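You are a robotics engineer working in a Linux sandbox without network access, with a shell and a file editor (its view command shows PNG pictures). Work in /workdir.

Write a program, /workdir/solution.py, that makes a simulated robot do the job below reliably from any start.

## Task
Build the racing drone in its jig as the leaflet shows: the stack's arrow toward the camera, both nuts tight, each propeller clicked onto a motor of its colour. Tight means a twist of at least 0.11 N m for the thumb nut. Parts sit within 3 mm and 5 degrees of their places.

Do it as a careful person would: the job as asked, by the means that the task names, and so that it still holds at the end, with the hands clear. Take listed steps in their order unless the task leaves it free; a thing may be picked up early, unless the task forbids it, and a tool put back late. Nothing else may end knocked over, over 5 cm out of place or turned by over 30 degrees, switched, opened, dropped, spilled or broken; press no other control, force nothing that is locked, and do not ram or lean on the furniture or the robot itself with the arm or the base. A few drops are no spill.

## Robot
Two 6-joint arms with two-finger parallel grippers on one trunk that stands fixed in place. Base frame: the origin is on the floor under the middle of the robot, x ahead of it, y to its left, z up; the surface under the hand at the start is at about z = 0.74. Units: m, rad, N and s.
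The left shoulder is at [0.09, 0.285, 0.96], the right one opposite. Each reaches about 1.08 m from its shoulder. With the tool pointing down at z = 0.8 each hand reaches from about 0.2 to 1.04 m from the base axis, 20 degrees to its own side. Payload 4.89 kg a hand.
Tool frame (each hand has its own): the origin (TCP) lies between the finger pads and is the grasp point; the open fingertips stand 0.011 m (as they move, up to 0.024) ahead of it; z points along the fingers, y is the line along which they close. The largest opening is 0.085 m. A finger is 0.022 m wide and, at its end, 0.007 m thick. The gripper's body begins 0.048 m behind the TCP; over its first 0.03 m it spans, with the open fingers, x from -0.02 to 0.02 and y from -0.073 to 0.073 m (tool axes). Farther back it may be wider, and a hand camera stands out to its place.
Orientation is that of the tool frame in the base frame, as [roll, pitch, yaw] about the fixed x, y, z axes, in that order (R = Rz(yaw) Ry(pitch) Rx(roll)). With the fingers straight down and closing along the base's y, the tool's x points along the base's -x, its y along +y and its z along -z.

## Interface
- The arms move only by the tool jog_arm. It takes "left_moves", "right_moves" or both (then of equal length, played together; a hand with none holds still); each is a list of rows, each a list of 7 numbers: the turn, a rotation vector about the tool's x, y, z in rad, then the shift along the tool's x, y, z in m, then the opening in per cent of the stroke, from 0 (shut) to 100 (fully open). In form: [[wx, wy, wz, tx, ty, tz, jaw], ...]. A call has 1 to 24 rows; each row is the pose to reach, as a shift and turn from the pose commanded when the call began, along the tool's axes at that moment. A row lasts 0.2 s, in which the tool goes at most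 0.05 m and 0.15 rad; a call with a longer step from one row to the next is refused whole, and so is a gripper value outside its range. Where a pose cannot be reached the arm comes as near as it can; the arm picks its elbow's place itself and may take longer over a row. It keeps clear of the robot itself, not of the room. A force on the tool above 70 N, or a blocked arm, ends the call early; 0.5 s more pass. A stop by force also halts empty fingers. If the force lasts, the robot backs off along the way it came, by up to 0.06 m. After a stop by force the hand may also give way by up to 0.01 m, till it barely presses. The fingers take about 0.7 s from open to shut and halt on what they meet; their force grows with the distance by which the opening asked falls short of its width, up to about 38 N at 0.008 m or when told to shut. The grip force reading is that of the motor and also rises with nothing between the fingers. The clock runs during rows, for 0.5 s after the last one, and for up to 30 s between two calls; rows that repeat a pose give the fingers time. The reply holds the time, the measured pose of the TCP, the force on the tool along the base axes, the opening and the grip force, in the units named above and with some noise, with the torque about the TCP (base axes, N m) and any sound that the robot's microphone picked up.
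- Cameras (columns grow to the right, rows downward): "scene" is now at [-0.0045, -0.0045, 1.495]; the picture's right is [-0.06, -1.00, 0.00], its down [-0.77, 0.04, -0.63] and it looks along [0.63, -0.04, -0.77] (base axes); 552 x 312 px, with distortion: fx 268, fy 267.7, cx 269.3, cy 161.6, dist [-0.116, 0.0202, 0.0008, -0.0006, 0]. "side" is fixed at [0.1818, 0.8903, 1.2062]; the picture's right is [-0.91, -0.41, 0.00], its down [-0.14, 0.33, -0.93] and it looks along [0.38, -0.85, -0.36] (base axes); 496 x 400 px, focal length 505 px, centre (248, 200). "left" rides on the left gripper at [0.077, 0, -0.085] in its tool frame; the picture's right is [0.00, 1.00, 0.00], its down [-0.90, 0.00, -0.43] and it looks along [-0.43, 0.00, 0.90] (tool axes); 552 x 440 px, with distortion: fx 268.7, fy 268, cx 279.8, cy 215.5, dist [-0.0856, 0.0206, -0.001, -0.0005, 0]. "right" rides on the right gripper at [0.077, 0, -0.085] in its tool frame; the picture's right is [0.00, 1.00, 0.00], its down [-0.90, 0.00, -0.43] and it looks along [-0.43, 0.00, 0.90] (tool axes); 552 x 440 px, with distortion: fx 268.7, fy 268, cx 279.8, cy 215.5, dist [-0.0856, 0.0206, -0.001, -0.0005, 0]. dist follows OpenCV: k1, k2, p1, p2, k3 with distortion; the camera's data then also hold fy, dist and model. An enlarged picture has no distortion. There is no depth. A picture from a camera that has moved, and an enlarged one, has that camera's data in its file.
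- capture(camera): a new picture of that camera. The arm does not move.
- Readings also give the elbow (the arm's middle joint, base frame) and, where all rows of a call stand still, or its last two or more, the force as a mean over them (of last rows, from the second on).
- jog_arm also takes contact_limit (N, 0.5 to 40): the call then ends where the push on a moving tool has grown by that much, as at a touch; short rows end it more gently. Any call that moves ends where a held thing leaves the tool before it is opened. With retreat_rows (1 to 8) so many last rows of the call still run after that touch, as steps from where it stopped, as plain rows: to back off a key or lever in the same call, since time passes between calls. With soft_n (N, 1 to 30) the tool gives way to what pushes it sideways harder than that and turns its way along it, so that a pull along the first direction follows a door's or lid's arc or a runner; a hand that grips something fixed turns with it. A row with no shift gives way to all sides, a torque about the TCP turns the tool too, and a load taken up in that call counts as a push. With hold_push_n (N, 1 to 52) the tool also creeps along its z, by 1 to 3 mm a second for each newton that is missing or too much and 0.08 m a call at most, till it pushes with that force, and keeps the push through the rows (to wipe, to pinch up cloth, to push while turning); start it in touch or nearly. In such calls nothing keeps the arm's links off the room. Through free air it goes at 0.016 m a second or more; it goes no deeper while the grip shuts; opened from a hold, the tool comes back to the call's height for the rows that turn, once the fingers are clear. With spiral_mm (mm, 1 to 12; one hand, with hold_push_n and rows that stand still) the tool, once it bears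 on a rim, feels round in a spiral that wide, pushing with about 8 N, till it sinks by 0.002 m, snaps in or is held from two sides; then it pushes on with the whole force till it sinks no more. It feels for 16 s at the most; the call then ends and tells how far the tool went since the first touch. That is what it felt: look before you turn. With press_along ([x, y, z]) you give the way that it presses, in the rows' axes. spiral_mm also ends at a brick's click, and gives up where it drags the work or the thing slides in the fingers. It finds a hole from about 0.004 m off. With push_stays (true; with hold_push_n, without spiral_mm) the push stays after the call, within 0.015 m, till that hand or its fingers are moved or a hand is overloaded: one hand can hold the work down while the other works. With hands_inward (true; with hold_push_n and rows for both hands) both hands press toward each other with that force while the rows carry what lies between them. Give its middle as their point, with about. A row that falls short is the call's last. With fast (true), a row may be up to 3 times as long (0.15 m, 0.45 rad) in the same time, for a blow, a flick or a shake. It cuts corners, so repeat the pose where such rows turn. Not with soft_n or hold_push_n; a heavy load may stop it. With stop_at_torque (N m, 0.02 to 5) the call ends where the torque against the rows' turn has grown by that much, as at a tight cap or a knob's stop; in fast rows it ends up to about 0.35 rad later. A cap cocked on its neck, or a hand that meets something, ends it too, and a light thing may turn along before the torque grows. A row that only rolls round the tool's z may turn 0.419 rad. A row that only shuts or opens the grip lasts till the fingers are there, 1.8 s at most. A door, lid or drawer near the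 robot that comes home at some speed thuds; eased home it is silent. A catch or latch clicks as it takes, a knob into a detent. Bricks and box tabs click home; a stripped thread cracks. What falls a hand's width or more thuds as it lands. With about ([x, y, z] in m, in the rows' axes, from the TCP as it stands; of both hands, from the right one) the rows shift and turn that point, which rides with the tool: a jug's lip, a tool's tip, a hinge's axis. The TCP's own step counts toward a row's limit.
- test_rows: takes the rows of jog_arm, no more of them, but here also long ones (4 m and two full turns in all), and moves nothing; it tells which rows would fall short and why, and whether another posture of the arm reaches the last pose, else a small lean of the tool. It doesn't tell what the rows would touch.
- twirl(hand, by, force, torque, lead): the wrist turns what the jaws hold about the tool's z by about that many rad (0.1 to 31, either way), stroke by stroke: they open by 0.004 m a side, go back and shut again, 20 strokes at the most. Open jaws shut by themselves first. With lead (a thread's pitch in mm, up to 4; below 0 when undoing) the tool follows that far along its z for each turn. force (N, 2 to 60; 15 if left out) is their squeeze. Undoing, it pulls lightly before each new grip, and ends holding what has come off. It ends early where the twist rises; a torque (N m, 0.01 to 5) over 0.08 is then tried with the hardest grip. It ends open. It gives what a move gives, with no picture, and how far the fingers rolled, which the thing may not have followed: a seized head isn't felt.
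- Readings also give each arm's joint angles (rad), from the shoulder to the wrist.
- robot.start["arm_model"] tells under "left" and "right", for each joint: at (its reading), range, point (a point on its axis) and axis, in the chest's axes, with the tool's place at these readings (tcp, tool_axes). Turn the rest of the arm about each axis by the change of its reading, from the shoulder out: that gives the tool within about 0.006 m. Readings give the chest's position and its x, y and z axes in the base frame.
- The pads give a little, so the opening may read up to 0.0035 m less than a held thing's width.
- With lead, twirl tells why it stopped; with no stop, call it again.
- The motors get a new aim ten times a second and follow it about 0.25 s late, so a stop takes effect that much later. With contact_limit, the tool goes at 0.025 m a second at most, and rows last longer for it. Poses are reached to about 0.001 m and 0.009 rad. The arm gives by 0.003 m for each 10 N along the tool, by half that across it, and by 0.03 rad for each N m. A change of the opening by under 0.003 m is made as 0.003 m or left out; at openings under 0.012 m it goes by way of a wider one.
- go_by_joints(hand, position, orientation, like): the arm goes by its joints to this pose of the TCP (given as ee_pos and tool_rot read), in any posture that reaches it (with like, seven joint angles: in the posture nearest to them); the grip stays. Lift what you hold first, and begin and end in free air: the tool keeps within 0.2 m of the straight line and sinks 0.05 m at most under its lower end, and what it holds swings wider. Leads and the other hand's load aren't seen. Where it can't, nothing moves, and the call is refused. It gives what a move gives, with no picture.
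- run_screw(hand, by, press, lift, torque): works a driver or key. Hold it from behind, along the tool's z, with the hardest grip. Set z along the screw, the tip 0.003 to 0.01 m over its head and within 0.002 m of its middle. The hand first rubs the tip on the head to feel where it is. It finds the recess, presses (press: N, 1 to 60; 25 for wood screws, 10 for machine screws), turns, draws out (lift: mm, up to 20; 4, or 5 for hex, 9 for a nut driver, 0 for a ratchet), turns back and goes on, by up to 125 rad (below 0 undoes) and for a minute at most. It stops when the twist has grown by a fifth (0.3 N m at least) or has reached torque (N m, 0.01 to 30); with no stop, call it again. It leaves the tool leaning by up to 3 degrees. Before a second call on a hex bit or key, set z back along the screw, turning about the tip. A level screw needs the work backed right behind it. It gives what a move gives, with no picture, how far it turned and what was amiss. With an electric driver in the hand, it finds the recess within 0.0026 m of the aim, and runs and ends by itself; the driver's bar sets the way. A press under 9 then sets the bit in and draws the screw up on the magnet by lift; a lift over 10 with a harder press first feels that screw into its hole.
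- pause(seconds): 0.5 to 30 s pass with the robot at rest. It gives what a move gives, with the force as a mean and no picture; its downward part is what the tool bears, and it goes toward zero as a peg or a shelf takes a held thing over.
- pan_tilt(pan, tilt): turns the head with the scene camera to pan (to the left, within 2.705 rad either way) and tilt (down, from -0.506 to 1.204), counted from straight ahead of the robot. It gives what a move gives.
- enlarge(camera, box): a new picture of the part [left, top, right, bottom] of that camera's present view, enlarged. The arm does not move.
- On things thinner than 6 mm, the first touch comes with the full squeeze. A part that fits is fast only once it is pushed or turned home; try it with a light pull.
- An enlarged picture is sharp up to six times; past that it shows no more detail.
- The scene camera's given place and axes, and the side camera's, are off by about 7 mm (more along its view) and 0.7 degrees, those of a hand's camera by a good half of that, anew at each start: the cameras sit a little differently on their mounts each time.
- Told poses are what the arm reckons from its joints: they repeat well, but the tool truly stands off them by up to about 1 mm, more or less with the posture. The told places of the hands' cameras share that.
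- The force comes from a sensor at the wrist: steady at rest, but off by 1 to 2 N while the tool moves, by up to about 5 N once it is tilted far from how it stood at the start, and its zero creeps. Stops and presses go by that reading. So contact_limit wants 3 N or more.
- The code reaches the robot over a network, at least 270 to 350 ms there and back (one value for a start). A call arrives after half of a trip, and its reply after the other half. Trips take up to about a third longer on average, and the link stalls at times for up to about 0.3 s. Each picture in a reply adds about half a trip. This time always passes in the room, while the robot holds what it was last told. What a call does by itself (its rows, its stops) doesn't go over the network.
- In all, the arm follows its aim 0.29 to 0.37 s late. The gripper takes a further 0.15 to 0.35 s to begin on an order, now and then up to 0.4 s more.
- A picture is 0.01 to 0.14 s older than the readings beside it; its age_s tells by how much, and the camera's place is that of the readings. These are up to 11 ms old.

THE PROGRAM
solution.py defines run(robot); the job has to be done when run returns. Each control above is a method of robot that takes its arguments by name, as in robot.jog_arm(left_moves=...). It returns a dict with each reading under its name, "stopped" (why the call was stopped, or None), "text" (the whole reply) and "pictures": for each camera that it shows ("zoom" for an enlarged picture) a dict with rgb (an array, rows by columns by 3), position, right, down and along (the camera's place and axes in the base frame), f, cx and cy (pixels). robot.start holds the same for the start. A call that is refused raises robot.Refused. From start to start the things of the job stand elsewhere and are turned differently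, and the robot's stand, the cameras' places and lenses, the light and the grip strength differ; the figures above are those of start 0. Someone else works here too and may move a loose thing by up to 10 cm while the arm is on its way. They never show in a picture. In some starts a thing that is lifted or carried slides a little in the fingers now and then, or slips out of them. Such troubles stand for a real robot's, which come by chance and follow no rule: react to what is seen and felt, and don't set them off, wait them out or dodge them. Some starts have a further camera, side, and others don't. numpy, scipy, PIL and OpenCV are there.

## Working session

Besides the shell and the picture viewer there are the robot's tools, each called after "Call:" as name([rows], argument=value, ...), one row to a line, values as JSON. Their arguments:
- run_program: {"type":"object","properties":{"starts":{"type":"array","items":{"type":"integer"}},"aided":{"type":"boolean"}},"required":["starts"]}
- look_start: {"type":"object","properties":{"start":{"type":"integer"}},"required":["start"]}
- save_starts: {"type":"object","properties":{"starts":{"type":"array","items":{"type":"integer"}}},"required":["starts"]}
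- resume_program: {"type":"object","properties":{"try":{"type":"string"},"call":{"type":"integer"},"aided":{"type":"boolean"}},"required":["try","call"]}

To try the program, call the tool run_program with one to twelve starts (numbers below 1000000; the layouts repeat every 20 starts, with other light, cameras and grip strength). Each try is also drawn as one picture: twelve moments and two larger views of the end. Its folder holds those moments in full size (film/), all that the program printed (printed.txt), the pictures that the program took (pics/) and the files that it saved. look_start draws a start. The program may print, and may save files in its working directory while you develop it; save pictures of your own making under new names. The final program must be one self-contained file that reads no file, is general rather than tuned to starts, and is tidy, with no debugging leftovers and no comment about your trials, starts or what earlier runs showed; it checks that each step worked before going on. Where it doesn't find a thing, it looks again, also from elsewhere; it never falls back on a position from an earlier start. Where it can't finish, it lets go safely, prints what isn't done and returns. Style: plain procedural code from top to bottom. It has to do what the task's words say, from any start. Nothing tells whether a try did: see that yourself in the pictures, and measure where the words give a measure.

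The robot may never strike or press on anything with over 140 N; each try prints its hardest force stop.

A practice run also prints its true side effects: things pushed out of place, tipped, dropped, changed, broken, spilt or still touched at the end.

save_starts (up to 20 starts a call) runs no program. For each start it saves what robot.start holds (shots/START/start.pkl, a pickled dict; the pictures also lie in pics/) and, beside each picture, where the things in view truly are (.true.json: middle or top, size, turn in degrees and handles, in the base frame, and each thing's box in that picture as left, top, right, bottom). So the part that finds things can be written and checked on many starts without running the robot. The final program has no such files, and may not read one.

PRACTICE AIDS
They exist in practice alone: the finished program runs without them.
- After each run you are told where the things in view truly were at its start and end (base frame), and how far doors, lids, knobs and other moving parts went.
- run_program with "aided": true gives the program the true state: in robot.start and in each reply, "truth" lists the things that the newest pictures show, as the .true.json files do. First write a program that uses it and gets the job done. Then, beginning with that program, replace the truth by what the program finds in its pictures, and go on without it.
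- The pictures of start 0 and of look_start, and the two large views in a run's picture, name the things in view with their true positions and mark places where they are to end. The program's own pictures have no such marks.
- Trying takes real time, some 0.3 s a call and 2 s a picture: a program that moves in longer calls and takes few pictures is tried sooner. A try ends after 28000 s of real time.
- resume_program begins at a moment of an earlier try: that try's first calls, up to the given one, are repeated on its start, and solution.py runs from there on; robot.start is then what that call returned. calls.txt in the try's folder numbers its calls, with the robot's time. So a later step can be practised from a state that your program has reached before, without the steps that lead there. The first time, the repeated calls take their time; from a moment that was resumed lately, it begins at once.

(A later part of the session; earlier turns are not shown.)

```bash
cd /workdir/dev; cat job.py wrap.py x_drop.py; cat lg.sh sm.sh pics.py t10.py t11.py rp.py
```

```text
from pick import *
# ---------------------------------------------------------------- setting it on its seat

NUT_TORQUE = 0.16
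NUT_PITCH = 0.8


def measure_anchors(world, anchors, views, blockers):
    """Measure the parts that a seat belongs to, each from where the one before it turned out to be."""
    moved = np.eye(4)
    for anchor in anchors:
        first = anchor is anchors[0]
        swings = (0, -0.015, 0.015, -0.03, 0.03) if anchor["sort"] == "arm" else (0,)
        slack = (2e-3, 2e-3, 0.01, 2 * MM, 2 * MM, 0.05 * MM) if first else (1e-3, 1e-3, 3e-3, 0.5 * MM, 0.5 * MM, 0.05 * MM)
        T, share = measure(anchor["model"], turned(moved @ anchor["T"], swings), views, (3 if first else 0.8) * MM,
                           slack, obstacles(world, anchor)[2:] + blockers)
        print("anchor", anchor["kind"], round(share, 2), (untwist(inv(anchor["T"]) @ T) * 1000).round(1))  # dev
        if share < 0.3 and first:
            return False
        T = T if share >= 0.3 else moved @ anchor["T"]
        T = flat(*T[:2, 3], anchor["T"][2, 3], yaw_of(T))
        moved, anchor["T"] = T @ inv(anchor["T"]), T
    return True


def sight_seat(world, hand, anchors, offset):
    """Bring the held part beside its seat and measure both. Returns the seat, or None if that fails."""
    part = hand["held"]
    offset = min(alike(part, offset),
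                 key=lambda T: seat_cost(world, hand, part, anchors[-1]["T"] @ T @ inv(hand["in hand"]), hand["opening"]))
    for x, y in np.multiply(part["sight"], [(1, 1), (1, -1), (1.3, 1.3), (1.3, -1.3)]) * MM:
        seat = anchors[-1]["T"] @ offset
        tool = seat @ inv(hand["in hand"])
        goal = shift(*holes_of(part, seat).mean(0) - tool[:3, 3]) @ tool @ shift(-x, -y)
        goal = at_height(goal, cruising_height(world, hand))
        if abs(wrist_angle(hand, goal)) > WRIST_RANGE + 0.05 or leaflet_room(world, apply(goal, moving_points(hand))) < 0.01:
            continue
        travel(world, hand, goal)
        if not hand["held"] or not measure_in_hand(world, hand):
            return None
        pins = np.vstack([holes_of(part, seat @ shift(z=z * MM)) for z in (0, part["entry"])])
        view = look(world, hand, pins, 30 * MM)
        if measure_anchors(world, anchors, [view], [(part["model"]["solids"], view["tool"] @ hand["in hand"])]):
            return anchors[-1]["T"] @ offset
    return None


def line_up(world, hand, seat):
    """Hold the part just above its pins, with its holes over them; returns whether that worked."""
    part = hand["held"]
    wanted = seat @ shift(z=(part["entry"] + 3) * MM)
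    if travel(world, hand, shift(z=5 * MM) @ wanted @ inv(hand["in hand"])):
        return False
    go(hand, wanted @ inv(hand["in hand"]), step=2 * MM, contact_limit=4)
    if not hand["held"] or not measure_in_hand(world, hand):
        return False
    for allowed in np.arange(0.35, 1.2, 0.15) * MM:
        now = hand["pose"] @ hand["in hand"]
        askew = wrap(yaw_of(now) - yaw_of(wanted))
        if part["sort"] == "nut":
            wanted, askew = wanted @ turn(z=askew), 0
        miss = np.linalg.norm((holes_of(part, now) - holes_of(part, wanted))[:, :2], axis=1).max()
        print("miss", ((holes_of(part, now) - holes_of(part, wanted)) * 1000).round(2).tolist(), "tilt", round(tilt_of(now), 3))  # dev
        if miss < allowed and max(tilt_of(now), abs(askew)) < 0.015:
            break
        change = untwist(inv(hand["pose"]) @ wanted @ inv(hand["in hand"]))
        go(hand, hand["aim"] @ twist(change * (0.7 if miss < MM and tilt_of(now) < 0.02 else 1)), step=4 * MM)
    return hand["held"] is not None


def wiggle(hand, radius, unloaded):
    """Circle the held part a little under a light push, then give way to what pushes it sideways."""
    centre = hand["aim"]
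    circle = [shift(radius * np.cos(a), radius * np.sin(a)) @ centre for a in np.arange(9) * np.pi / 4]
    jog(hand, circle + [centre], hold_push_n=3, press_along=[*map(float, -centre[2, :3])])
    push = hand["force"] - unloaded
    print("wiggled", hand["pose"][:3, 3], push.round(1))  # dev
    go(hand, shift(*push[:2] * 0.15 * MM, 1.6 * MM) @ hand["aim"])


def lower(hand, seat):
    """Feel the held part down its pins; returns whether it got down."""
    part, unloaded = hand["held"], hand["force"]
    height = holes_of(part, hand["pose"] @ hand["in hand"])[:, 2].mean() - seat[2, 3]
    floor, lowest = hand["pose"][2, 3] - height, hand["aim"][2, 3] - height - 0.8 * MM
    for radius in (0, 0.8 * MM, 1.4 * MM, 2 * MM):
        if radius:
            wiggle(hand, radius, unloaded)
        go(hand, at_height(hand["aim"], lowest), step=1.2 * MM, contact_limit=4)
        print("lowered to", round((hand["pose"][2, 3] - floor) * 1000, 1), (hand["force"] - unloaded).round(1), "open", hand["opening"])  # dev
        if not hand["held"] or hand["pose"][2, 3] - floor < (part["rest"] + 0.8) * MM:
            break
    return hand["held"] is not None and hand["pose"][2, 3] - floor < (part["rest"] + 2.5) * MM


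def set_down(world, hand, anchors, offset):
    """Put the held part on its seat and keep hold of it. If that fails, the hand ends empty."""
    part = hand["held"]
    for _ in range(3):
        seat = sight_seat(world, hand, anchors, offset)
        if seat is None or not line_up(world, hand, seat):
            break
        clear = hand["aim"][2, 3] + 3 * MM
        if lower(hand, seat):
            return True
        if not hand["held"] or not lift(hand, clear - hand["aim"][2, 3]):
            let_go(world, hand)
            return False
    if hand["held"]:
        put_aside(world, hand)
    else:
        let_go(world, hand)
    return False


def tighten(hand):
    """Run the nut between the fingers down its stud; returns whether it came tight."""
    jog(hand, [hand["aim"]] * 2, hold_push_n=8, spiral_mm=3)
    if not hand["held"]:
        return False
    give_up_hold(hand, hand["pose"])
    for _ in range(6):
        reply = hand["robot"].twirl(hand=hand["name"], by=31, force=15, torque=NUT_TORQUE, lead=NUT_PITCH)
        take_readings(hand, reply)
        hand["aim"] = hand["pose"]
        set_opening(hand, hand["opening"])
        print("twirl", hand["pose"][:3, 3], hand["opening"], hand["force"])  # dev
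        if reply["stopped"]:
            return "torque asked" in reply["stopped"]
    return False


def press(world, hand, part, forces):
    """Press on the part with the shut fingertips, with one force after the other until something clicks."""
    crown = apply(part["T"], np.multiply(part["crown"], MM))
    top = tool_pose(*crown + (0, 0, fingertip(0)), yaw_of(hand["aim"] @ DOWN))
    grip(hand, 0)
    if not travel(world, hand, shift(z=5 * MM) @ top) and go(hand, shift(z=-7 * MM) @ top, step=1.5 * MM, contact_limit=4):
        for force in forces:
            jog(hand, [hand["aim"]] * 7, hold_push_n=force)
            print("pressed", force, round((hand["pose"][2, 3] - top[2, 3]) * 1000, 1), hand["force"], hand["clicked"])  # dev
            if hand["clicked"]:
                break
    rise(world, hand)


def gap_on_pins(part, seat):
    """How high the part stands over its seat; infinite if it is not on its pins."""
    for T in alike(part, seat):
        off = holes_of(part, part["T"]) - holes_of(part, T)
        if np.linalg.norm(off[:, :2], axis=1).max() < (6 if part["sort"] == "nut" else 2.5) * MM:
            return off[:, 2].max() if off[:, 2].max() < part["entry"] * MM else np.inf
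    return np.inf


def inspect(world, hand, part, anchors, offset):
    """Look from two sides how the part sits on its seat."""
    views = look_twice(world, hand, middle_of(part), yaw_of(hand["aim"] @ DOWN), outline(part, part["T"]))
    measure_anchors(world, anchors, views, [])
    seat = min(alike(part, anchors[-1]["T"] @ offset), key=lambda T: abs(wrap(yaw_of(T) - yaw_of(part["T"]))))
    starts = [seat @ flat(0, 0, z * MM, yaw) for z in (0, 3, 6) for yaw in (0, -0.025, 0.025)]
    T, share = measure(part["model"], starts, views, 2 * MM, (0.03, 0.03, 0.03, 3 * MM, 3 * MM, 3 * MM), obstacles(world, part)[2:])
    print("seated?", part["kind"], round(share, 2), ((holes_of(part, T) - holes_of(part, seat)) * 1000).round(1).tolist(), untwist(inv(seat) @ T)[:3].round(3))  # dev
    part["sure"] = share > 0.35 and gap_on_pins({**part, "T": T}, seat) < np.inf
    if part["sure"]:
        part["T"] = T


def make_fast(world, hand, part, anchors, offset):
    """Fasten or let go of the part that is on its pins, and see how it sits."""
    if part["sort"] == "nut" and hand["held"]:
        part["fastened"] = tighten(hand)
    let_go(world, hand)
    if part["sort"] == "propeller":
        press(world, hand, part, (20, 30, 40, 50))
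        part["sure"] = part["fastened"] = hand["clicked"]
        part["T"] = flat(*(anchors[-1]["T"] @ offset)[:3, 3], yaw_of(part["T"]))
        return
    inspect(world, hand, part, anchors, offset)
    if part["sure"] and part["sort"] != "nut" and gap_on_pins(part, anchors[-1]["T"] @ offset) > 1.6 * MM:
        press(world, hand, part, (6,))
        inspect(world, hand, part, anchors, offset)


def clear_seat(world, part, seat):
    """Put aside the loose parts that lie where this one is to go."""
    way = np.vstack([outline(part, shift(z=z * MM) @ seat) for z in (0, 10, 20)])
    for other in lying_parts(world):
        margin = (12 if other["sort"] == "mid plate" else 2) * MM
        if other is not part and not other["placed"] and clearance(way, [(other["model"]["solids"], other["T"])]) < margin:
            put_aside(world, pick(world, other, other["T"]))


def fit(world, kind, anchors, offset):
    """One step of the leaflet: a part of this kind goes to this offset from the last of the anchors."""
    seat = anchors[-1]["T"] @ offset
    loose = [part for part in world["parts"] if part["kind"] == kind and not part["placed"]]
    costs = [min([plan["cost"] for plan in plan_grasps(world, part, seat)] + [40]) if part["sure"] else 50 for part in loose]
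    part = loose[np.argmin(costs)]
    clear_seat(world, part, seat)
    for _ in range(12):
        if not part["sure"]:
            seek(world, part)
        seat = anchors[-1]["T"] @ offset
        gap = gap_on_pins(part, seat)
        if gap < 2.5 * MM and (part["fastened"] or part["sort"] not in ("nut", "propeller")):
            part.update(T=flat(*part["T"][:2, 3], seat[2, 3], yaw_of(part["T"])), placed=True)
            print("done:", kind)
            return part
        if gap < np.inf and part["sort"] == "nut":
            plan = plan_grasps(world, part, seat)[0]
            hand = use(world, plan["hand"])
            take(world, hand, part, plan)
        else:
            hand = pick(world, part, seat)
            hand["clicked"] = False
            if not set_down(world, hand, anchors, offset):
                continue
        make_fast(world, hand, part, anchors, offset)
    raise Unfinished(f"the {kind} does not stay on its seat")


def build(world):
    """The leaflet's steps in their order."""
    bottom = world["parts"][0]
    arms = [fit(world, colour + " arm", [bottom], flat(0, 0, 2.9 * MM, np.radians(yaw)))
            for colour, yaw in (("blue", -135), ("red", -45), ("blue", 45), ("red", 135))]
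    mid = fit(world, "mid plate", [bottom], shift(z=8.9 * MM))
    fit(world, "stack", [mid], shift(z=2.8 * MM))
    fit(world, "camera", [mid], shift(-59.6 * MM, 0, 2.8 * MM))
    top = fit(world, "top plate", [mid, bottom], shift(z=37.8 * MM))
    for x in (-40, 40):
        fit(world, "nut", [top, bottom], shift(x * MM, 0, 40.2 * MM))
    for arm in sorted(arms, key=lambda arm: -arm["T"][1, 0] - 0.3 * arm["T"][0, 0]):
        fit(world, arm["kind"].replace("arm", "propeller"), [arm], shift(128 * MM, 0, 25.1 * MM))


def run(robot):
    world = {"hands": {name: new_hand(robot, name) for name in ("left", "right")}, "parts": [], "stands": [], "bumps": 0}
    try:
        find_bench(world, robot)
        survey(world)
        build(world)
    except (Unfinished, robot.Refused) as reason:
        undone = [part["kind"] for part in world["parts"] if not part["placed"]] or ["all parts"]
        print(f"Not finished: {reason}. Still to fit: {', '.join(undone)}.")
    if "leaflet" in world:
        for hand in world["hands"].values():
            if hand["held"]:
                put_aside(world, hand)
            park(world, hand)


# ---- development wrapper
import pickle as _pickle, time as _time, traceback as _tb
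np.set_printoptions(precision=4, suppress=True, linewidth=200)
_LOG = []
_TR = open("trace.txt", "w")
def _trace(*a):
    _print(*a, file=_TR); _TR.flush()
class _Proxy:
    def __init__(s, r):
        s.r = r; s.start = r.start; s.Refused = r.Refused; s.t = r.start["t"]; s.n = 0; s.limit = s.t + 2000
        _LOG.append(("start", {}, r.start))
    def __getattr__(s, name):
        if name.startswith("__"): raise AttributeError(name)
        def call(**kw):
            if s.t > s.limit: raise RuntimeError("watchdog")
            rep = getattr(s.r, name)(**kw); s.n += 1
            _LOG.append((name, kw, rep)); s.t = rep.get("t", s.t)
            extra = [l for l in rep.get("text", "").split("\n") if l and not l.startswith(("left", "right", "chest", "head", "t:", "stops so far"))]
            if name in ("jog_arm", "twirl", "pause") and extra:
                _trace(f"[{s.n}]    {name}:", " | ".join(extra))
            return rep
        return call
_print = print
_P = [None]
def print(*a, **k):
    _trace(f"[{_P[0].n} {_P[0].t:.0f}s]", *a)
    if str(a[0]).startswith("Not fin"): _print(*a)
_run = run
def run(robot):
    _P[0] = _Proxy(robot); t = _time.time()
    try: _run(_P[0])
    except Exception: _trace(_tb.format_exc()); _print(_tb.format_exc()[-600:])
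    finally:
        for _, _, rep in _LOG:
            for p in (rep.get("pictures") or {}).values():
                p["rgb"] = cv2.imencode(".png", p["rgb"])[1]
        _pickle.dump(_LOG, open("log.pkl", "wb"))
        _print("real", round(_time.time() - t), "cpu", round(_time.process_time()), "sim", _P[0].t, "calls", _P[0].n)

# ---- practice only: open the fingers on the way, to exercise the recovery
import sys as _sys
_rng = [None]
_jog = jog
_CHANCE = {"arm": 0.3, "mid plate": 0.6, "stack": 0.6, "camera": 0.6, "top plate": 0.8, "nut": 0.5, "propeller": 0.45}
def jog(hand, poses, **o):
    f = _sys._getframe(1)
    if hand["held"] and f.f_code.co_name == "travel" and f.f_back.f_code.co_name in ("sight_seat", "line_up"):
        part = hand["held"]
        if _rng[0] is None: _rng[0] = np.random.default_rng(int(abs(hand["robot"].start["left_ee_pos"][0]) * 1e4 + hand["robot"].start["pictures"]["scene"]["f"] * 100))
        rng = _rng[0]
        if "drop" not in part:
            part["drop"] = rng.choice(["sight_seat", "line_up"], p=[0.75, 0.25]) if rng.random() < _CHANCE[part["sort"]] else None
        if part["drop"] == f.f_back.f_code.co_name:
            part["drop"] = None
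            k = int(rng.integers(len(poses) // 4, len(poses)))
            if k > 2 and _jog(hand, poses[:k - 2]): return "stopped"
            if not hand["held"]: return "stopped"
            last = poses[max(0, k - 2):k + 2]
            rows = rows_for(hand, last)
            set_opening(hand, hand["opening"] + 0.012)
            for r in list(rows.values())[0][1:] or list(rows.values())[0]: r[6] = hand["jaw"]
            give_up_hold(hand, last[-1])
            take_readings(hand, hand["robot"].jog_arm(**rows)); hand["aim"] = hand["pose"]
            print("DROPPED", part["kind"], f.f_back.f_code.co_name, hand["pose"][:3, 3] - f.f_locals["world"]["jig"][:3, 3])
            return "the held thing left the tool"
    return _jog(hand, poses, **o)
def tighten(hand):
    jog(hand, [hand["aim"]] * 2, hold_push_n=8, spiral_mm=3)
    if not hand["held"]: return False
    give_up_hold(hand, hand["pose"])
    take_readings(hand, hand["robot"].twirl(hand=hand["name"], by=6, force=15, torque=NUT_TORQUE, lead=NUT_PITCH))
    hand["aim"] = hand["pose"]; set_opening(hand, hand["opening"])
    return True
_gap = gap_on_pins
def gap_on_pins(part, seat):
    return _gap(part, seat) - 7 * MM * (part["sort"] == "nut" and part["fastened"])
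#!/bin/bash
# lg.sh run from to
awk -v a=${2:-0} -v b=${3:-99999} '{ if (match($0,/\[[0-9]+/)) n=substr($0,RSTART+1,RLENGTH-1)+0; if (n>=a && n<=b) print }' /workdir/runs/$1/trace.txt | grep -v "force on the tool changed\|jog_arm: stops so far: [0-9]*, the hardest at [0-9]* N$" | sed 's/  */ /g; s/; the commanded pose is now the measured one//' | cut -c1-${4:-160}
#!/bin/bash
# compact event list of a run
grep -h "DROPPED\|SLIPPED\|GONE\|done:\|Not fin\|passed its\|NO WAY" /workdir/runs/$1/trace.txt | sed -E 's/^\[([0-9]+)[^]]*\] +/\1:/; s/ (sight_seat|line_up).*//; s/(SLIPPED|GONE) ([a-z ]+) \[.*/\1 \2/; s/DROPPED/D/; s/done: /+/; s/Not finished.*/END/; s/jog_arm.*limit at/HIT/; s/\(the read.*//; s/propeller/prop/; s/ plate//' | tr '\n' ' '; echo
from rp import *
L=loadlog(sys.argv[1]); ims=[]
for n in map(int,sys.argv[3:]):
    while not L[n][2].get('pictures'): n-=1
    im=list(L[n][2]['pictures'].values())[0]['rgb'].copy(); cv2.putText(im,str(n),(4,20),0,0.7,(255,255,0),2); ims.append(im)
save(ims,'/tmp/m1.png',int(sys.argv[2]))
# offline check of locate on the fallen camera
from rp import *
import build as B, time, re
B.build(['geo','parts','vision','motion','setup','seek','pick','job'],False,'/tmp/sol_final.py')
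G={}; exec(open('/tmp/sol_final.py').read(),G); globals().update({k:v for k,v in G.items() if not k.startswith('__')})
def mkworld(run,L):
    r=Fake(L); world={"hands": {name: new_hand(r, name) for name in ("left", "right")},'parts':[],'stands':[],'bumps':0}
    find_bench(world,r)
    fx=[np.array(l.split('[')[2].split(']')[0].split(),float)/1000 for l in open(f'/workdir/runs/{run}/trace.txt') if '] fix' in l]
    for n,f in zip(('right','left'),fx): world['hands'][n]['fix']=twist(f[:6]); world['jig']=flat(*f[6:8],0.752,f[8])
    return world
def getview(world,L,n):
    name,kw,rep=L[n]; h=world['hands'][kw['camera']]; v=make_view(list(rep['pictures'].values())[0],h['fix'])
    v['tool']=v['told']@inv(h['mount']); v['blockers']=[(hand_solids(rep.get(h['name']+'_opening',0)),v['tool']),(LEAFLET['solids'],world['leaflet'])]; return v
if __name__=='__main__':
  for run,cases in (('012_start10',[((114,116),(0.545,0.295)),((134,136),(0.5625,0.283)),((139,141),(0.5625,0.283)),((204,206),(0.75,-0.19)),((152,),None)]),('012_start6',[((38,40),0),((43,45),0),((78,80),0),((94,96),0),((58,60),0)]),('012_start0',[((89,),None)])):
    L=loadlog(run); w=mkworld(run,L)
    for ns,tg in cases:
        vs=[getview(w,L,n) for n in ns]; p=new_part('camera',None); t=time.time()
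        if tg is None:
            hs=hunches(w,p,vs,seen_area(w,vs[0],0.74),(0.003,0.018),0.5); print(run,ns,'hunches',[(T[:3,3].round(3).tolist(),round(float(max(colour_score(g,T,vs[0]) for g in guises(p))),2)) for T in hs[:5]]); continue
        if tg==0: tg=(vs[0]['tool']@shift(0.03,-0.03))[:2,3]
        fits=[]
        for h in hunches(w,p,vs,around(tg,0.09),np.arange(0,0.06,0.008))[:1]: fits+=fit_freely(w,p,h,vs,[(0,0)])
        print(run,ns,[(round(float(s),2),T[2,:3].round(1).tolist(),round(float(lowest_of(p,T)),3)) for s,T in fits],round(time.time()-t))
from t9 import *
r,w=mk(12); b=w['parts'][0]
def put(kind,T):
    p=[p for p in w['parts'] if p['kind']==kind and not p['placed']][0]; p.update(T=T,placed=True)
for c,y in (("blue", -135), ("red", -45), ("blue", 45), ("red", 135)): put(c+' arm',b['T']@flat(0,0,0.0029,np.radians(y)))
put('mid plate',b['T']@shift(z=0.0089)); put('stack',b['T']@shift(z=0.0117)); put('camera',b['T']@shift(-0.0596,0,0.0117))
p=[p for p in w['parts'] if p['kind']=='top plate'][0]; p['T']=twist([-0.0636,0.084,0.1624,0.5398,-0.1361,0.7605])
t=time.time()
for pl in plan_grasps(w,p,b['T']@shift(z=0.0378))[:8]: print(round(pl['cost'],1),pl['hand'],untwist(pl['grasp']@DOWN),pl['gap'],'lie' in pl)
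print(time.time()-t)
from dbg import *
import importlib.util,sys
def loadlog(run):
    L=pickle.load(open(f'/workdir/runs/{run}/log.pkl','rb'))
    for _,_,rep in L:
        for p in (rep.get('pictures') or {}).values():
            if p['rgb'].ndim<3: p['rgb']=cv2.imdecode(p['rgb'],1)
    return L
class Done(Exception): pass
class Fake:
    class Refused(Exception): pass
    def __init__(s,L): s.L=L; s.start=L[0][2]; s.n=0
    def __getattr__(s,name):
        if name.startswith('__'): raise AttributeError
        def call(**kw):
            s.n+=1
            if s.n>=len(s.L): raise Done('end of log')
            if s.L[s.n][0]!=name: raise Done(f'call {s.n}: {name} vs logged {s.L[s.n][0]}')
            return s.L[s.n][2]
        return call
```

```bash
cd /workdir/dev; ./lg.sh 014_start21 225 400 200
```

```text
[227 497s] in hand [0.94, 0.94, 0.94] 0.94 [ 0.3 -0.3 -0.2 -0. 0. 0.1] open 0.0389
[227 497s] miss [[1.24, 0.37, -1.03], [1.12, 0.49, -1.1]] tilt 0.002
[228 500s] miss [[0.2, -0.4, -0.03], [0.35, -0.56, -0.1]] tilt 0.002
[229 502s] miss [[-1.0, 0.2, -0.13], [-0.85, 0.04, -0.2]] tilt 0.002
[230 503s] miss [[0.43, 0.12, -0.37], [0.32, 0.24, -0.13]] tilt 0.007
[231 507s] lowered to -0.1 [ 0.2 -0.3 1.1] open 0.0389
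[237 514s] anchor mid plate 0.85 [ 0.4 -0.6 1.4 -0. 0.1 0. ]
[237 514s] seated? stack 0.9 [[0.1, -0.2, 0.8], [0.0, -0.2, 0.6]] [-0.002 0.006 0.002]
[237 514s] done: stack
[240 522s] track camera 0.55 0.71 [-0.0001 0.0001 -2.3841 0.3923 0.1719 0.74 ]
[244 526s] locate camera [0.4, 0.46, 0.5, 0.52] [ 2.5979 -1.3263 -0.1586 0.3616 0.1138 0.7857]
[250 567s] locate camera [0.8, 0.81, 0.92, 0.92] [ 0.0094 -0.0346 -2.3846 0.3924 0.1717 0.7395]
[253 581s] track camera 0.53 0.66 [-0.0001 -0. -2.386 0.3925 0.1717 0.74 ]
[257 585s] locate camera [0.46, 0.46, 0.5, 0.53] [ 2.6679 -1.4048 -0.2083 0.3613 0.1129 0.7862]
[263 625s] locate camera [0.81, 0.81, 0.93, 0.93] [ 0.0004 -0.0187 -2.3821 0.3922 0.1717 0.7401]
[266 639s] track camera 0.52 0.65 [-0.0001 0. -2.3796 0.3923 0.1719 0.74 ]
[270 643s] locate camera [0.48, 0.48, 0.49, 0.51] [ 2.688 -1.3744 -0.2204 0.3607 0.1125 0.7832]
[276 683s] locate camera [0.77, 0.81, 0.93, 0.93] [ 0.0146 -0.0305 -2.3848 0.3925 0.1717 0.7396]
[279 697s] track camera 0.57 0.66 [-0.0001 -0. -2.3742 0.3928 0.1717 0.74 ]
[283 701s] locate camera [0.49, 0.49, 0.49, 0.5] [ 2.8716 0.7214 -0.4042 0.3625 0.119 0.7818]
[289 742s] locate camera [0.83, 0.83, 0.92, 0.92] [ 0.0025 -0.0339 -2.3831 0.392 0.1714 0.7404]
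[292 755s] track camera 0.53 0.66 [-0. -0.0001 -2.3811 0.3924 0.1716 0.74 ]
[296 759s] locate camera [0.3, 0.4, 0.41, 0.41] [-1.5948 0.8845 -0.6247 0.3499 0.1062 0.7731]
[302 791s] locate camera [0.82, 0.82, 0.89, 0.9] [-0.0053 -0.0265 -2.384 0.3921 0.1715 0.7398]
[305 804s] track camera 0.53 0.67 [-0. -0.0001 -2.3826 0.3924 0.1719 0.74 ]
[309 808s] locate camera [0.38, 0.38, 0.4, 0.42] [-3.0348 -0.7752 0.0244 0.3607 0.1167 0.7894]
[315 841s] locate camera [0.81, 0.81, 0.93, 0.93] [ 0.0028 -0.0294 -2.3859 0.3922 0.1716 0.7402]
[318 854s] track camera 0.54 0.68 [-0.0001 -0.0001 -2.3853 0.3925 0.1718 0.74 ]
[322 858s] locate camera [0.61, 0.62, 0.64, 0.64] [-0.0324 0.0952 -2.4172 0.3916 0.1715 0.7373]
[328 898s] locate camera [0.8, 0.83, 0.92, 0.93] [-0.0004 -0.0252 -2.3805 0.3923 0.1716 0.7399]
[331 911s] track camera 0.53 0.68 [-0.0001 0. -2.3859 0.3925 0.1719 0.74 ]
[335 916s] locate camera [0.45, 0.49, 0.51, 0.51] [ 2.4878 -1.2612 -0.1864 0.3643 0.1172 0.7893]
[341 958s] locate camera [0.8, 0.83, 0.92, 0.92] [ 0.0032 -0.0313 -2.3872 0.3921 0.1715 0.7409]
[344 971s] track camera 0.54 0.66 [-0.0001 -0. -2.3714 0.3926 0.1717 0.74 ]
[348 975s] locate camera [0.42, 0.43, 0.43, 0.47] [ 2.7718 -1.386 -0.0103 0.3597 0.1129 0.7883]
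[351 1013s] RESYNC [-1.6 2. 3.6 -2.2 1.1 1.2] [-1.3 0. 0.6]
[354 1016s] locate camera [0.81, 0.81, 0.91, 0.91] [ 0.0044 -0.0411 -2.3852 0.3924 0.1714 0.7398]
[357 1029s] track camera 0.56 0.73 [ 0.0041 -0.0408 -2.3739 0.3928 0.1715 0.7404]
[361 1034s] locate camera [0.63, 0.63, 0.64, 0.65] [-0.0732 -0.1125 -2.3626 0.3919 0.1691 0.739 ]
[367 1074s] locate camera [0.82, 0.82, 0.9, 0.9] [-0.0109 -0.0353 -2.3846 0.392 0.1714 0.7406]
[370 1088s] track camera 0.55 0.72 [-0.0001 -0.0001 -2.3827 0.3924 0.1715 0.74 ]
[374 1092s] locate camera [0.46, 0.49, 0.49, 0.5] [ 2.9605 0.5523 -0.4941 0.3639 0.1185 0.7894]
[380 1133s] locate camera [0.8, 0.8, 0.93, 0.93] [-0.0089 -0.0361 -2.387 0.3921 0.1714 0.7402]
[383 1145s] track camera 0.54 0.71 [-0.0001 0. -2.3738 0.3926 0.1718 0.74 ]
[387 1149s] locate camera [0.48, 0.48, 0.5, 0.5] [ 2.652 -1.5446 -0.2224 0.3619 0.1138 0.7901]
[387 1149s] Not finished: the camera could not be picked up. Still to fit: camera, top plate, nut, nut, red propeller, red propeller, blue propeller, blue propeller.
```

```bash
cd /workdir/dev; python3 pics.py 014_start21 3 240 242 244 246 248 250
```

```text
(no output)
```

View /tmp/m1.png

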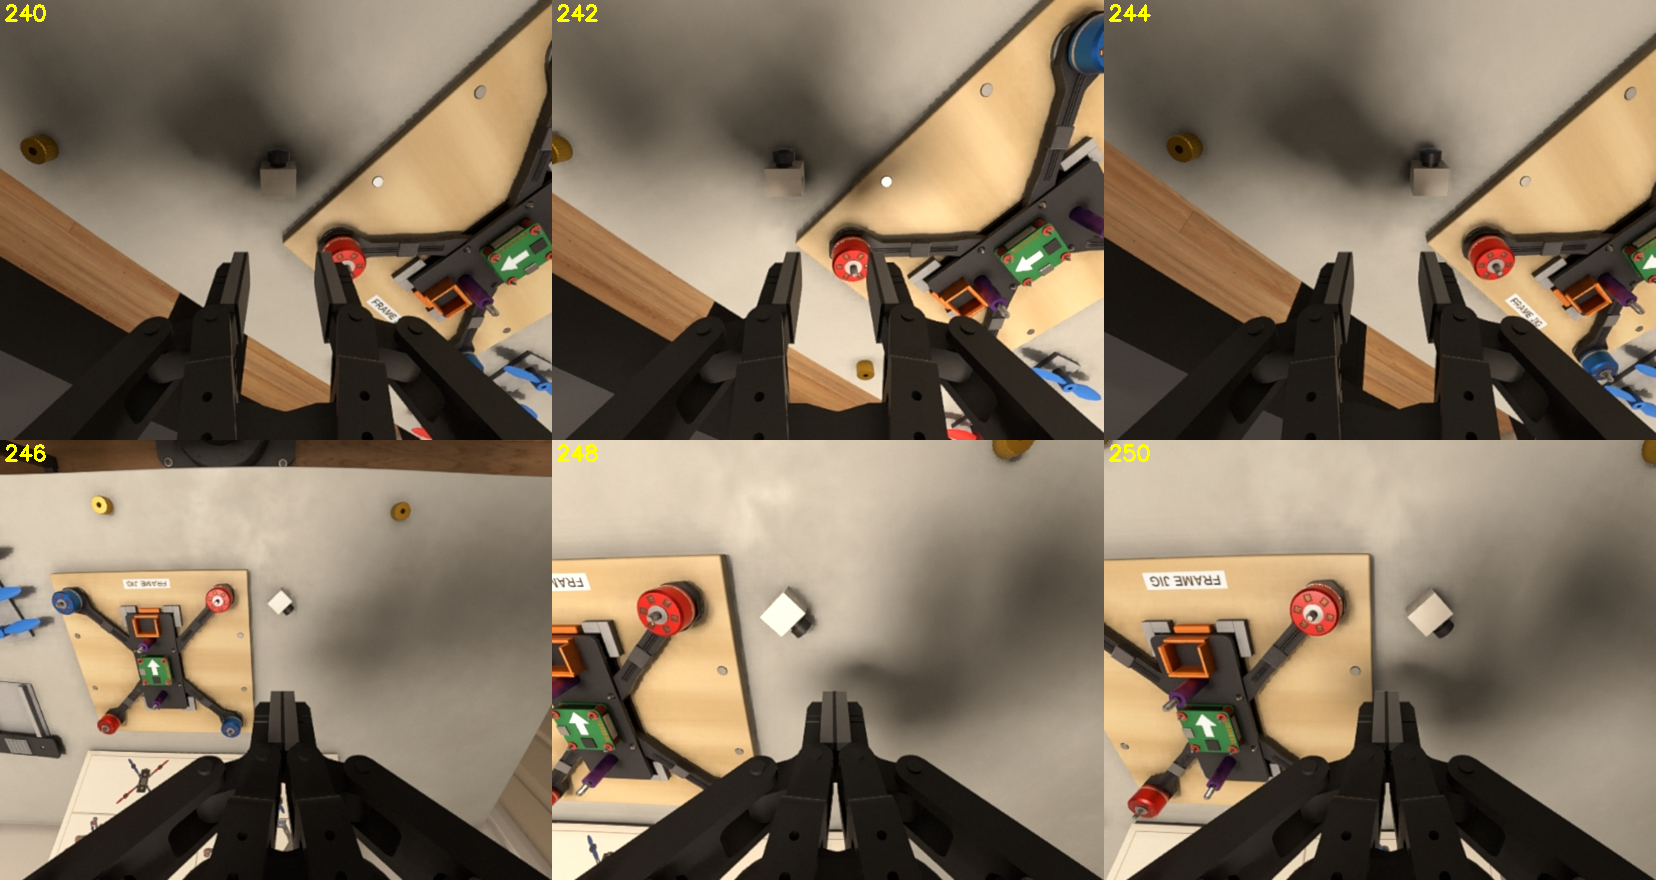

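```bash
cd /workdir/runs; for r in 013_start* 014_start*; do grep -h "\] track\|\] locate" $r/trace.txt | awk -v r=$r '{ if ($3=="track") {prev=$0} else if (prev!="") {print r, prev; print "      ", $0; prev=""} }' | sed 's/  */ /g' | cut -c1-150; done | grep -A1 "track.* 0\.[0-7][0-9]* 0\.[0-9]* \[" | grep -v "^--" | grep -v start21 | head -120
```

```text
013_start12 [363 720s] track top plate 0.72 0.92 [-0.0756 0.0886 0.1669 0.5401 -0.1365 0.7608]
 [367 724s] locate top plate [0.43, 0.44, 0.46, 0.46] [-0.26 -0.1742 -3.0112 0.4784 -0.0975 0.7708]
013_start12 [382 762s] track top plate 0.75 0.96 [-0.0726 0.0874 0.1671 0.5401 -0.1362 0.7607]
 [386 766s] locate top plate [0.42, 0.43, 0.44, 0.46] [-0.0317 -0.312 -3.0482 0.4807 -0.0978 0.7678]
013_start2 [118 239s] track red arm 0.79 0.82 [-0.0005 0.0001 -2.7742 0.7226 0.1502 0.74 ]
 [146 287s] locate mid plate [0.51, 0.51, 0.51, 0.51] [ 0.0048 0.0006 -0.5165 0.6252 -0.6127 0.7406]
013_start5 [27 78s] track blue arm 0.23 0.21 [ 0. -0.0001 1.623 0.3907 0.0779 0.74 ]
 [31 82s] locate blue arm [0.68, 0.68, 0.69, 0.71] [-0.0592 -0.0487 1.6704 0.4552 0.081 0.7413]
013_start5 [128 275s] track blue arm 0.18 0.12 [0.0001 0. 1.6071 0.4605 0.0788 0.74 ]
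 [132 279s] locate blue arm [0.84, 0.84, 0.84, 0.84] [-0.0067 0.0016 1.2118 0.4367 0.0749 0.7402]
013_start8 [173 371s] track stack 0.71 0.79 [ 0. -0.0001 -2.4294 0.6619 0.3205 0.74 ]
 [177 375s] locate stack [0.8, 0.8, 0.8, 0.8] [-0.0162 0.0418 -2.4327 0.6617 0.321 0.7404]
013_start8 [226 473s] track top plate 0.76 0.79 [ 0.0007 0.0007 -1.6045 0.6747 -0.3553 0.752 ]
 [230 478s] locate top plate [0.83, 0.83, 0.83, 0.83] [ 0.0007 0.0039 -1.6032 0.6747 -0.3552 0.7518]
014_start0 [483 1085s] track blue propeller 0.52 0.64 [ 0. 0. -1.798 0.5778 -0.2251 0.756 ]
 [487 1089s] locate blue propeller [0.92, 0.93, 0.93, 0.93] [-0.0152 -0.0249 1.7375 0.5779 -0.2248 0.7559]
014_start16 [260 572s] track camera 0.74 0.76 [ 0. -0. -2.7941 0.4071 0.3042 0.74 ]
 [264 576s] locate camera [0.74, 0.74, 0.88, 0.88] [-0.0294 0.005 -2.796 0.4066 0.3044 0.7401]
014_start17 [465 940s] track blue propeller 0.6 0.61 [ 0. 0. 1.6578 0.4261 -0.1769 0.756 ]
 [469 944s] locate blue propeller [0.94, 0.94, 0.94, 0.94] [ 0.0157 0.0131 1.3811 0.4262 -0.1769 0.7558]
 [244 526s] locate camera [0.4, 0.46, 0.5, 0.52] [ 2.5979 -1.3263 -0.1586 0.3616 0.1138 0.7857]
 [257 585s] locate camera [0.46, 0.46, 0.5, 0.53] [ 2.6679 -1.4048 -0.2083 0.3613 0.1129 0.7862]
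 [270 643s] locate camera [0.48, 0.48, 0.49, 0.51] [ 2.688 -1.3744 -0.2204 0.3607 0.1125 0.7832]
 [283 701s] locate camera [0.49, 0.49, 0.49, 0.5] [ 2.8716 0.7214 -0.4042 0.3625 0.119 0.7818]
 [296 759s] locate camera [0.3, 0.4, 0.41, 0.41] [-1.5948 0.8845 -0.6247 0.3499 0.1062 0.7731]
 [309 808s] locate camera [0.38, 0.38, 0.4, 0.42] [-3.0348 -0.7752 0.0244 0.3607 0.1167 0.7894]
 [322 858s] locate camera [0.61, 0.62, 0.64, 0.64] [-0.0324 0.0952 -2.4172 0.3916 0.1715 0.7373]
 [335 916s] locate camera [0.45, 0.49, 0.51, 0.51] [ 2.4878 -1.2612 -0.1864 0.3643 0.1172 0.7893]
 [348 975s] locate camera [0.42, 0.43, 0.43, 0.47] [ 2.7718 -1.386 -0.0103 0.3597 0.1129 0.7883]
 [361 1034s] locate camera [0.63, 0.63, 0.64, 0.65] [-0.0732 -0.1125 -2.3626 0.3919 0.1691 0.739 ]
 [374 1092s] locate camera [0.46, 0.49, 0.49, 0.5] [ 2.9605 0.5523 -0.4941 0.3639 0.1185 0.7894]
 [387 1149s] locate camera [0.48, 0.48, 0.5, 0.5] [ 2.652 -1.5446 -0.2224 0.3619 0.1138 0.7901]
014_start32 [194 633s] track blue arm 0.78 0.77 [ 0.0003 -0. -2.352 0.4777 -0.0845 0.755 ]
 [198 637s] locate blue arm [0.5, 0.51, 0.53, 0.54] [ 1.0587 -0.4 -1.1103 0.4005 -0.1556 0.7971]
014_start32 [207 713s] track blue arm 0.76 0.73 [ 0.0004 0.0001 -2.3528 0.4779 -0.0844 0.7551]
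 [211 717s] locate blue arm [0.52, 0.53, 0.56, 0.58] [ 0.922 -0.6509 -0.6997 0.3716 -0.1899 0.7146]
014_start32 [220 792s] track blue arm 0.65 0.61 [-0.0024 -0.2387 -2.3311 0.4767 -0.0866 0.7404]
 [224 796s] locate blue arm [0.76, 0.76, 0.77, 0.78] [-0.1199 0.1818 -2.3711 0.4774 -0.0848 0.7415]
014_start32 [408 1202s] track camera 0.25 0.29 [ 0.0001 -0. -0.5403 0.6215 0.0587 0.74 ]
 [412 1207s] locate camera [0.82, 0.82, 0.93, 0.93] [ 0.0022 -0.0189 -1.0769 0.6091 0.0769 0.7396]
014_start32 [751 1967s] track red propeller 0.65 0.54 [-0.0311 0.2409 2.4207 0.4107 -0.0218 0.7481]
 [755 1971s] locate red propeller [0.67, 0.69, 0.7, 0.72] [-0.078 -0.2887 2.1729 0.396 0.0038 0.7442]
014_start32 [758 1990s] track red propeller 0.7 0.69 [-0.0769 -0.2886 2.1657 0.3956 0.0043 0.7442]
 [762 1994s] locate red propeller [0.59, 0.62, 0.63, 0.66] [-0.3409 -0.2596 -0.9399 0.3919 0.0064 0.7542]
014_start9 [165 376s] track red arm 0.67 0.61 [-0.1431 0.0623 -0.7753 0.4744 -0.0863 0.7426]
 [169 380s] locate red arm [0.57, 0.66, 0.76, 0.78] [-0.0954 0.0352 -0.8296 0.4792 -0.0829 0.7418]
014_start9 [706 1528s] track stack 0.75 0.57 [ 0.2104 -0.0116 0.3205 0.5448 -0.045 0.7707]
 [710 1532s] locate stack [0.0, 0.0, 0.0, 0.0] True
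014_start9 [737 1630s] track stack 0.73 0.54 [ 0.1706 -0.0068 0.2989 0.5448 -0.0451 0.7716]
 [741 1634s] locate stack [0.0, 0.0, 0.0, 0.0] True
014_start9 [895 1935s] track nut 0.77 0.82 [-0.0001 -0.0001 0.0581 0.4075 0.1098 0.74 ]
 [899 1938s] locate nut [0.75, 0.76, 0.76, 0.76] [-0.1462 -0.265 0.0971 0.4102 0.1083 0.7413]
```

```bash
cd /workdir/dev; ./lg.sh 014_start6 70 260 190
```

```text
[73 155s] anchor bottom plate 0.83 [-0.6 0.7 0.4 -0.2 -0.4 -0. ]
[73 155s] seated? red arm 0.84 [[0.0, 0.0, 0.6], [0.0, 0.0, 0.5]] [0.003 0.005 0.002]
[73 155s] done: red arm
[76 161s] track blue arm 0.89 0.81 [-0.0008 -0. -2.501 0.4628 0.4251 0.74 ]
[77 161s] take blue arm left cost 0.6 gap 0.005 [ 0. -0. 0. 0.085 0. 0.025] [0.3947 0.3743 0.7654]
[81 168s] in hand [0.82, 0.78, 0.87] 0.82 [-1.6 -4.5 -0.8 0.7 0.5 0. ] open 0.0121
[85 179s] in hand [0.83, 0.85, 0.83] 0.83 [-1.4 -1.8 -0.9 0. 0.1 -0.1] open 0.0121
[86 179s] anchor bottom plate 0.96 [-0.7 -0.1 -1.2 0.1 0.2 -0. ]
[88 184s] DROPPED blue arm line_up [0.06 0.0597 0.0478]
[95 193s] locate blue arm [0.72, 0.74, 0.75, 0.75] [-0.0236 -0.0194 -2.3457 0.5259 -0.033 0.7519]
[96 228s] RESYNC [ 6.6 -2. -1.6 -2.1 0. 1.4] [-0.5 -0.3 -0.1]
[99 234s] track blue arm 0.81 0.84 [-0.0001 -0.0001 -2.3474 0.5259 -0.0337 0.7519]
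[100 234s] take blue arm right cost 3.9 gap 0.005 [ 0. -0. 0. 0.085 0. 0.025] [ 0.4663 -0.0944 0.7772]
[104 241s] in hand [0.56, 0.65, 0.69] 0.65 [ -0.7 -44.8 0.4 0.3 -0.2 -2.6] open 0.0121
[108 252s] in hand [0.61, 0.7, 0.71] 0.7 [ 3.6 25.1 5. -0. -0.3 2.9] open 0.0121
[109 252s] anchor bottom plate 0.98 [ 0.2 -0.2 7.1 -0.4 -1.1 0. ]
[112 257s] in hand [0.64, 0.64, 0.76] 0.76 [-3.1 5.6 2. -1.2 -0.3 1.5] open 0.0121
[112 257s] miss [[-0.41, -1.15, 1.6], [-0.39, -1.17, 1.6]] tilt 0.002
[113 259s] miss [[0.14, -0.49, -0.2], [0.04, -0.39, -0.2]] tilt 0.002
[114 261s] miss [[-0.31, -0.05, -0.3], [-0.29, -0.07, -0.3]] tilt 0.002
[115 264s] lowered to 0.6 [-0.6 0.3 3.6] open 0.0121
[121 271s] anchor bottom plate 0.61 [-0.2 1.3 4.9 0.4 -0.1 -0. ]
[121 271s] seated? blue arm 0.74 [[0.4, 0.5, -1.8], [0.4, 0.4, -1.6]] [-0.01 -0.007 -0.006]
[121 271s] done: blue arm
[125 282s] track red arm 0.85 0.79 [-0.0006 -0.0003 -2.0538 0.7477 0.4116 0.74 ]
[126 282s] take red arm left cost 0.6 gap 0.005 [ 0. -0. 0. 0.085 0. 0.025] [0.7082 0.3363 0.7653]
[127 285s] RESYNC [ 3.6 0.5 7.8 -0.9 -1.6 2. ] [ 0.1 -0.2 0.3]
[130 289s] in hand [0.82, 0.69, 0.83] 0.82 [ 0.9 0. -1.5 1.9 0.5 -0. ] open 0.0121
[134 302s] in hand [0.81, 0.82, 0.83] 0.81 [-0.1 1.5 1.2 0. -0.1 0.1] open 0.0121
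[135 302s] anchor bottom plate 0.99 [ 0.8 -0.7 -11.9 0.2 1.5 -0. ]
[138 307s] in hand [0.8, 0.79, 0.82] 0.8 [ 0.2 -3.1 -0.7 0. 0.1 -0.4] open 0.0121
[138 307s] miss [[0.94, 0.26, -0.96], [0.87, 0.19, -0.93]] tilt 0.005
[139 310s] miss [[0.38, -0.12, -0.33], [0.42, -0.08, -0.16]] tilt 0.009
[140 314s] lowered to -0.5 [-0.9 -2. 0.9] open 0.0121
[146 320s] anchor bottom plate 0.85 [ 1.4 0.9 3.6 0.7 -0.1 0. ]
[146 320s] seated? red arm 0.82 [[-0.2, -0.1, 0.3], [0.0, 0.0, 0.4]] [-0.005 -0.005 -0.012]
[146 320s] done: red arm
[152 335s] locate mid plate [0.82, 0.82, 0.82, 0.82] [-0.0008 -0.0027 2.3099 0.6089 -0.3563 0.7516]
[153 335s] take mid plate right cost 0.2 gap 0.005 [ 0. -0. 0. -0. 0. 0.016] [ 0.6089 -0.3563 0.7674]
[157 351s] in hand [0.77, 0.79, 0.81] 0.77 [-8.5 -6.5 9.5 0.5 -0.2 0. ] open 0.0581
[160 358s] DROPPED mid plate sight_seat [ 0.0761 -0.2495 0.0465]
[167 368s] locate mid plate [0.81, 0.81, 0.81, 0.81] [-0.0011 -0.0068 1.983 0.6076 -0.3188 0.7515]
[172 385s] locate mid plate [0.83, 0.83, 0.83, 0.83] [-0.0018 -0.0018 1.9801 0.608 -0.3193 0.7519]
[173 385s] take mid plate right cost 0.2 gap 0.005 [ 0. -0. 0. -0. 0. 0.016] [ 0.608 -0.3193 0.7677]
[177 404s] in hand [0.71, 0.72, 0.77] 0.71 [ 4.3 0.2 2.3 0. -0.2 0. ] open 0.0581
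[180 412s] in hand [0.78, 0.79, 0.79] 0.78 [-0.6 -1.4 -2.1 -0.1 -0.1 -0. ] open 0.0581
[181 412s] anchor bottom plate 0.79 [-0.8 0.1 2.8 -0.8 -1.3 -0. ]
[184 418s] in hand [0.74, 0.74, 0.79] 0.74 [-0.9 -0.4 2.2 0. 0. -0. ] open 0.0581
[184 418s] miss [[-0.45, 0.36, 1.32], [-0.45, 0.55, 1.29]] tilt 0.003
[185 421s] miss [[-0.45, -0.54, -0.08], [-0.45, -0.35, -0.11]] tilt 0.003
[186 422s] miss [[0.35, 0.16, -0.18], [0.35, 0.35, -0.21]] tilt 0.003
[188 430s] lowered to 9.6 [-0.1 -0.1 -0.1] open 0.0581
[189 433s] wiggled [ 0.5277 -0.0348 0.7866] [-1. 0.5 1.2]
[191 436s] lowered to 9.3 [-0.5 -0.3 0.4] open 0.0581
[192 439s] wiggled [ 0.5273 -0.0347 0.7858] [0.8 0. 2.2]
[194 442s] lowered to 8.7 [ 0.3 -0.1 -0.6] open 0.0581
[195 445s] wiggled [ 0.528 -0.0349 0.7856] [-1.2 -1.5 2.8]
[197 448s] lowered to 8.7 [-0.6 -0.5 0.8] open 0.0581
[200 453s] in hand [0.74, 0.76, 0.76] 0.74 [ 8.1 -27. 0.7 -0. 0. 0.2] open 0.0581
[201 453s] anchor bottom plate 0.75 [-0.5 -0.2 1.1 -0.6 -0.2 -0. ]
[204 459s] in hand [0.78, 0.79, 0.79] 0.78 [-0.5 -2.6 1.9 -0. 0.1 -0.1] open 0.0581
[204 459s] miss [[-0.42, 0.4, -0.26], [-0.42, 0.71, -0.24]] tilt 0.002
[205 462s] miss [[-0.32, 0.4, -0.26], [-0.32, 0.71, -0.24]] tilt 0.002
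[206 464s] miss [[-0.39, -0.47, -0.54], [-0.39, -0.81, -0.36]] tilt 0.003
[207 465s] miss [[0.71, 0.53, 0.76], [0.71, 0.19, 0.94]] tilt 0.003
[208 466s] miss [[-0.52, -0.24, -0.35], [-0.52, 0.1, -0.34]] tilt 0.006
[210 474s] lowered to 10.2 [0.5 0.9 1.7] open 0.0581
[211 477s] wiggled [ 0.5272 -0.0354 0.7868] [-0.1 0.4 3. ]
[213 480s] lowered to 9.8 [0.2 0.9 1.7] open 0.0581
[214 483s] wiggled [ 0.5273 -0.0353 0.7865] [0.7 1. 3.5]
[216 486s] lowered to 9.5 [0.6 0.8 0.3] open 0.0581
[217 489s] wiggled [ 0.5278 -0.0352 0.7862] [0.6 0.1 3.5]
[219 492s] lowered to 9.4 [0.1 0.7 0.8] open 0.0581
[222 497s] in hand [0.76, 0.76, 0.76] 0.76 [ 3.4 -11.8 -0.5 0. -0. 0.1] open 0.0581
[223 497s] anchor bottom plate 0.79 [-0.7 0.6 1.5 -0.2 -0.2 -0. ]
[226 503s] in hand [0.77, 0.78, 0.77] 0.77 [ 0.1 -2.5 1.7 0. 0. -0.1] open 0.0581
[226 503s] miss [[-1.05, -0.12, 0.32], [-1.05, 0.09, 0.28]] tilt 0.004
[227 506s] miss [[-0.05, -0.12, 0.22], [-0.05, 0.09, 0.18]] tilt 0.004
[229 514s] lowered to 10.0 [-0.3 -0.1 0.6] open 0.0581
[230 517s] wiggled [ 0.5279 -0.035 0.7868] [-0.8 -0.4 3.8]
[232 520s] lowered to 9.8 [0.5 0.4 1. ] open 0.0581
[233 523s] wiggled [ 0.5272 -0.0349 0.7863] [1. 1.1 0.7]
[235 526s] lowered to 9.9 [-0.6 0.8 1.9] open 0.0581
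[236 529s] wiggled [ 0.5275 -0.0345 0.7865] [0.8 0.5 1.1]
[238 532s] lowered to 9.6 [0. 0.6 1.8] open 0.0581
[240 535s] aside mid plate [-0.031 0.038 0.787 0.508 -0.453 0.757]
[242] jog_arm: stopped in row 13 (right hand): the force on the tool passed its limit at 70 N (the readings are from after the stop)
[250 556s] locate mid plate [0.86, 0.86, 0.86, 0.86] [-0.0017 0.0034 0.7716 0.5026 -0.448 0.7394]
[255 565s] locate mid plate [0.85, 0.85, 0.85, 0.85] [-0.0029 -0.0007 0.7719 0.5026 -0.4483 0.7393]
[256 565s] take mid plate right cost 1.7 gap 0.005 [ 0. -0. 0. 0.04 0. 0.033] [ 0.5311 -0.4205 0.7733]
[260 581s] in hand [0.82, 0.54, 0.81] 0.82 [ 1. -0.4 13.9 0.8 -0.7 -0.1] open 0.0109
```

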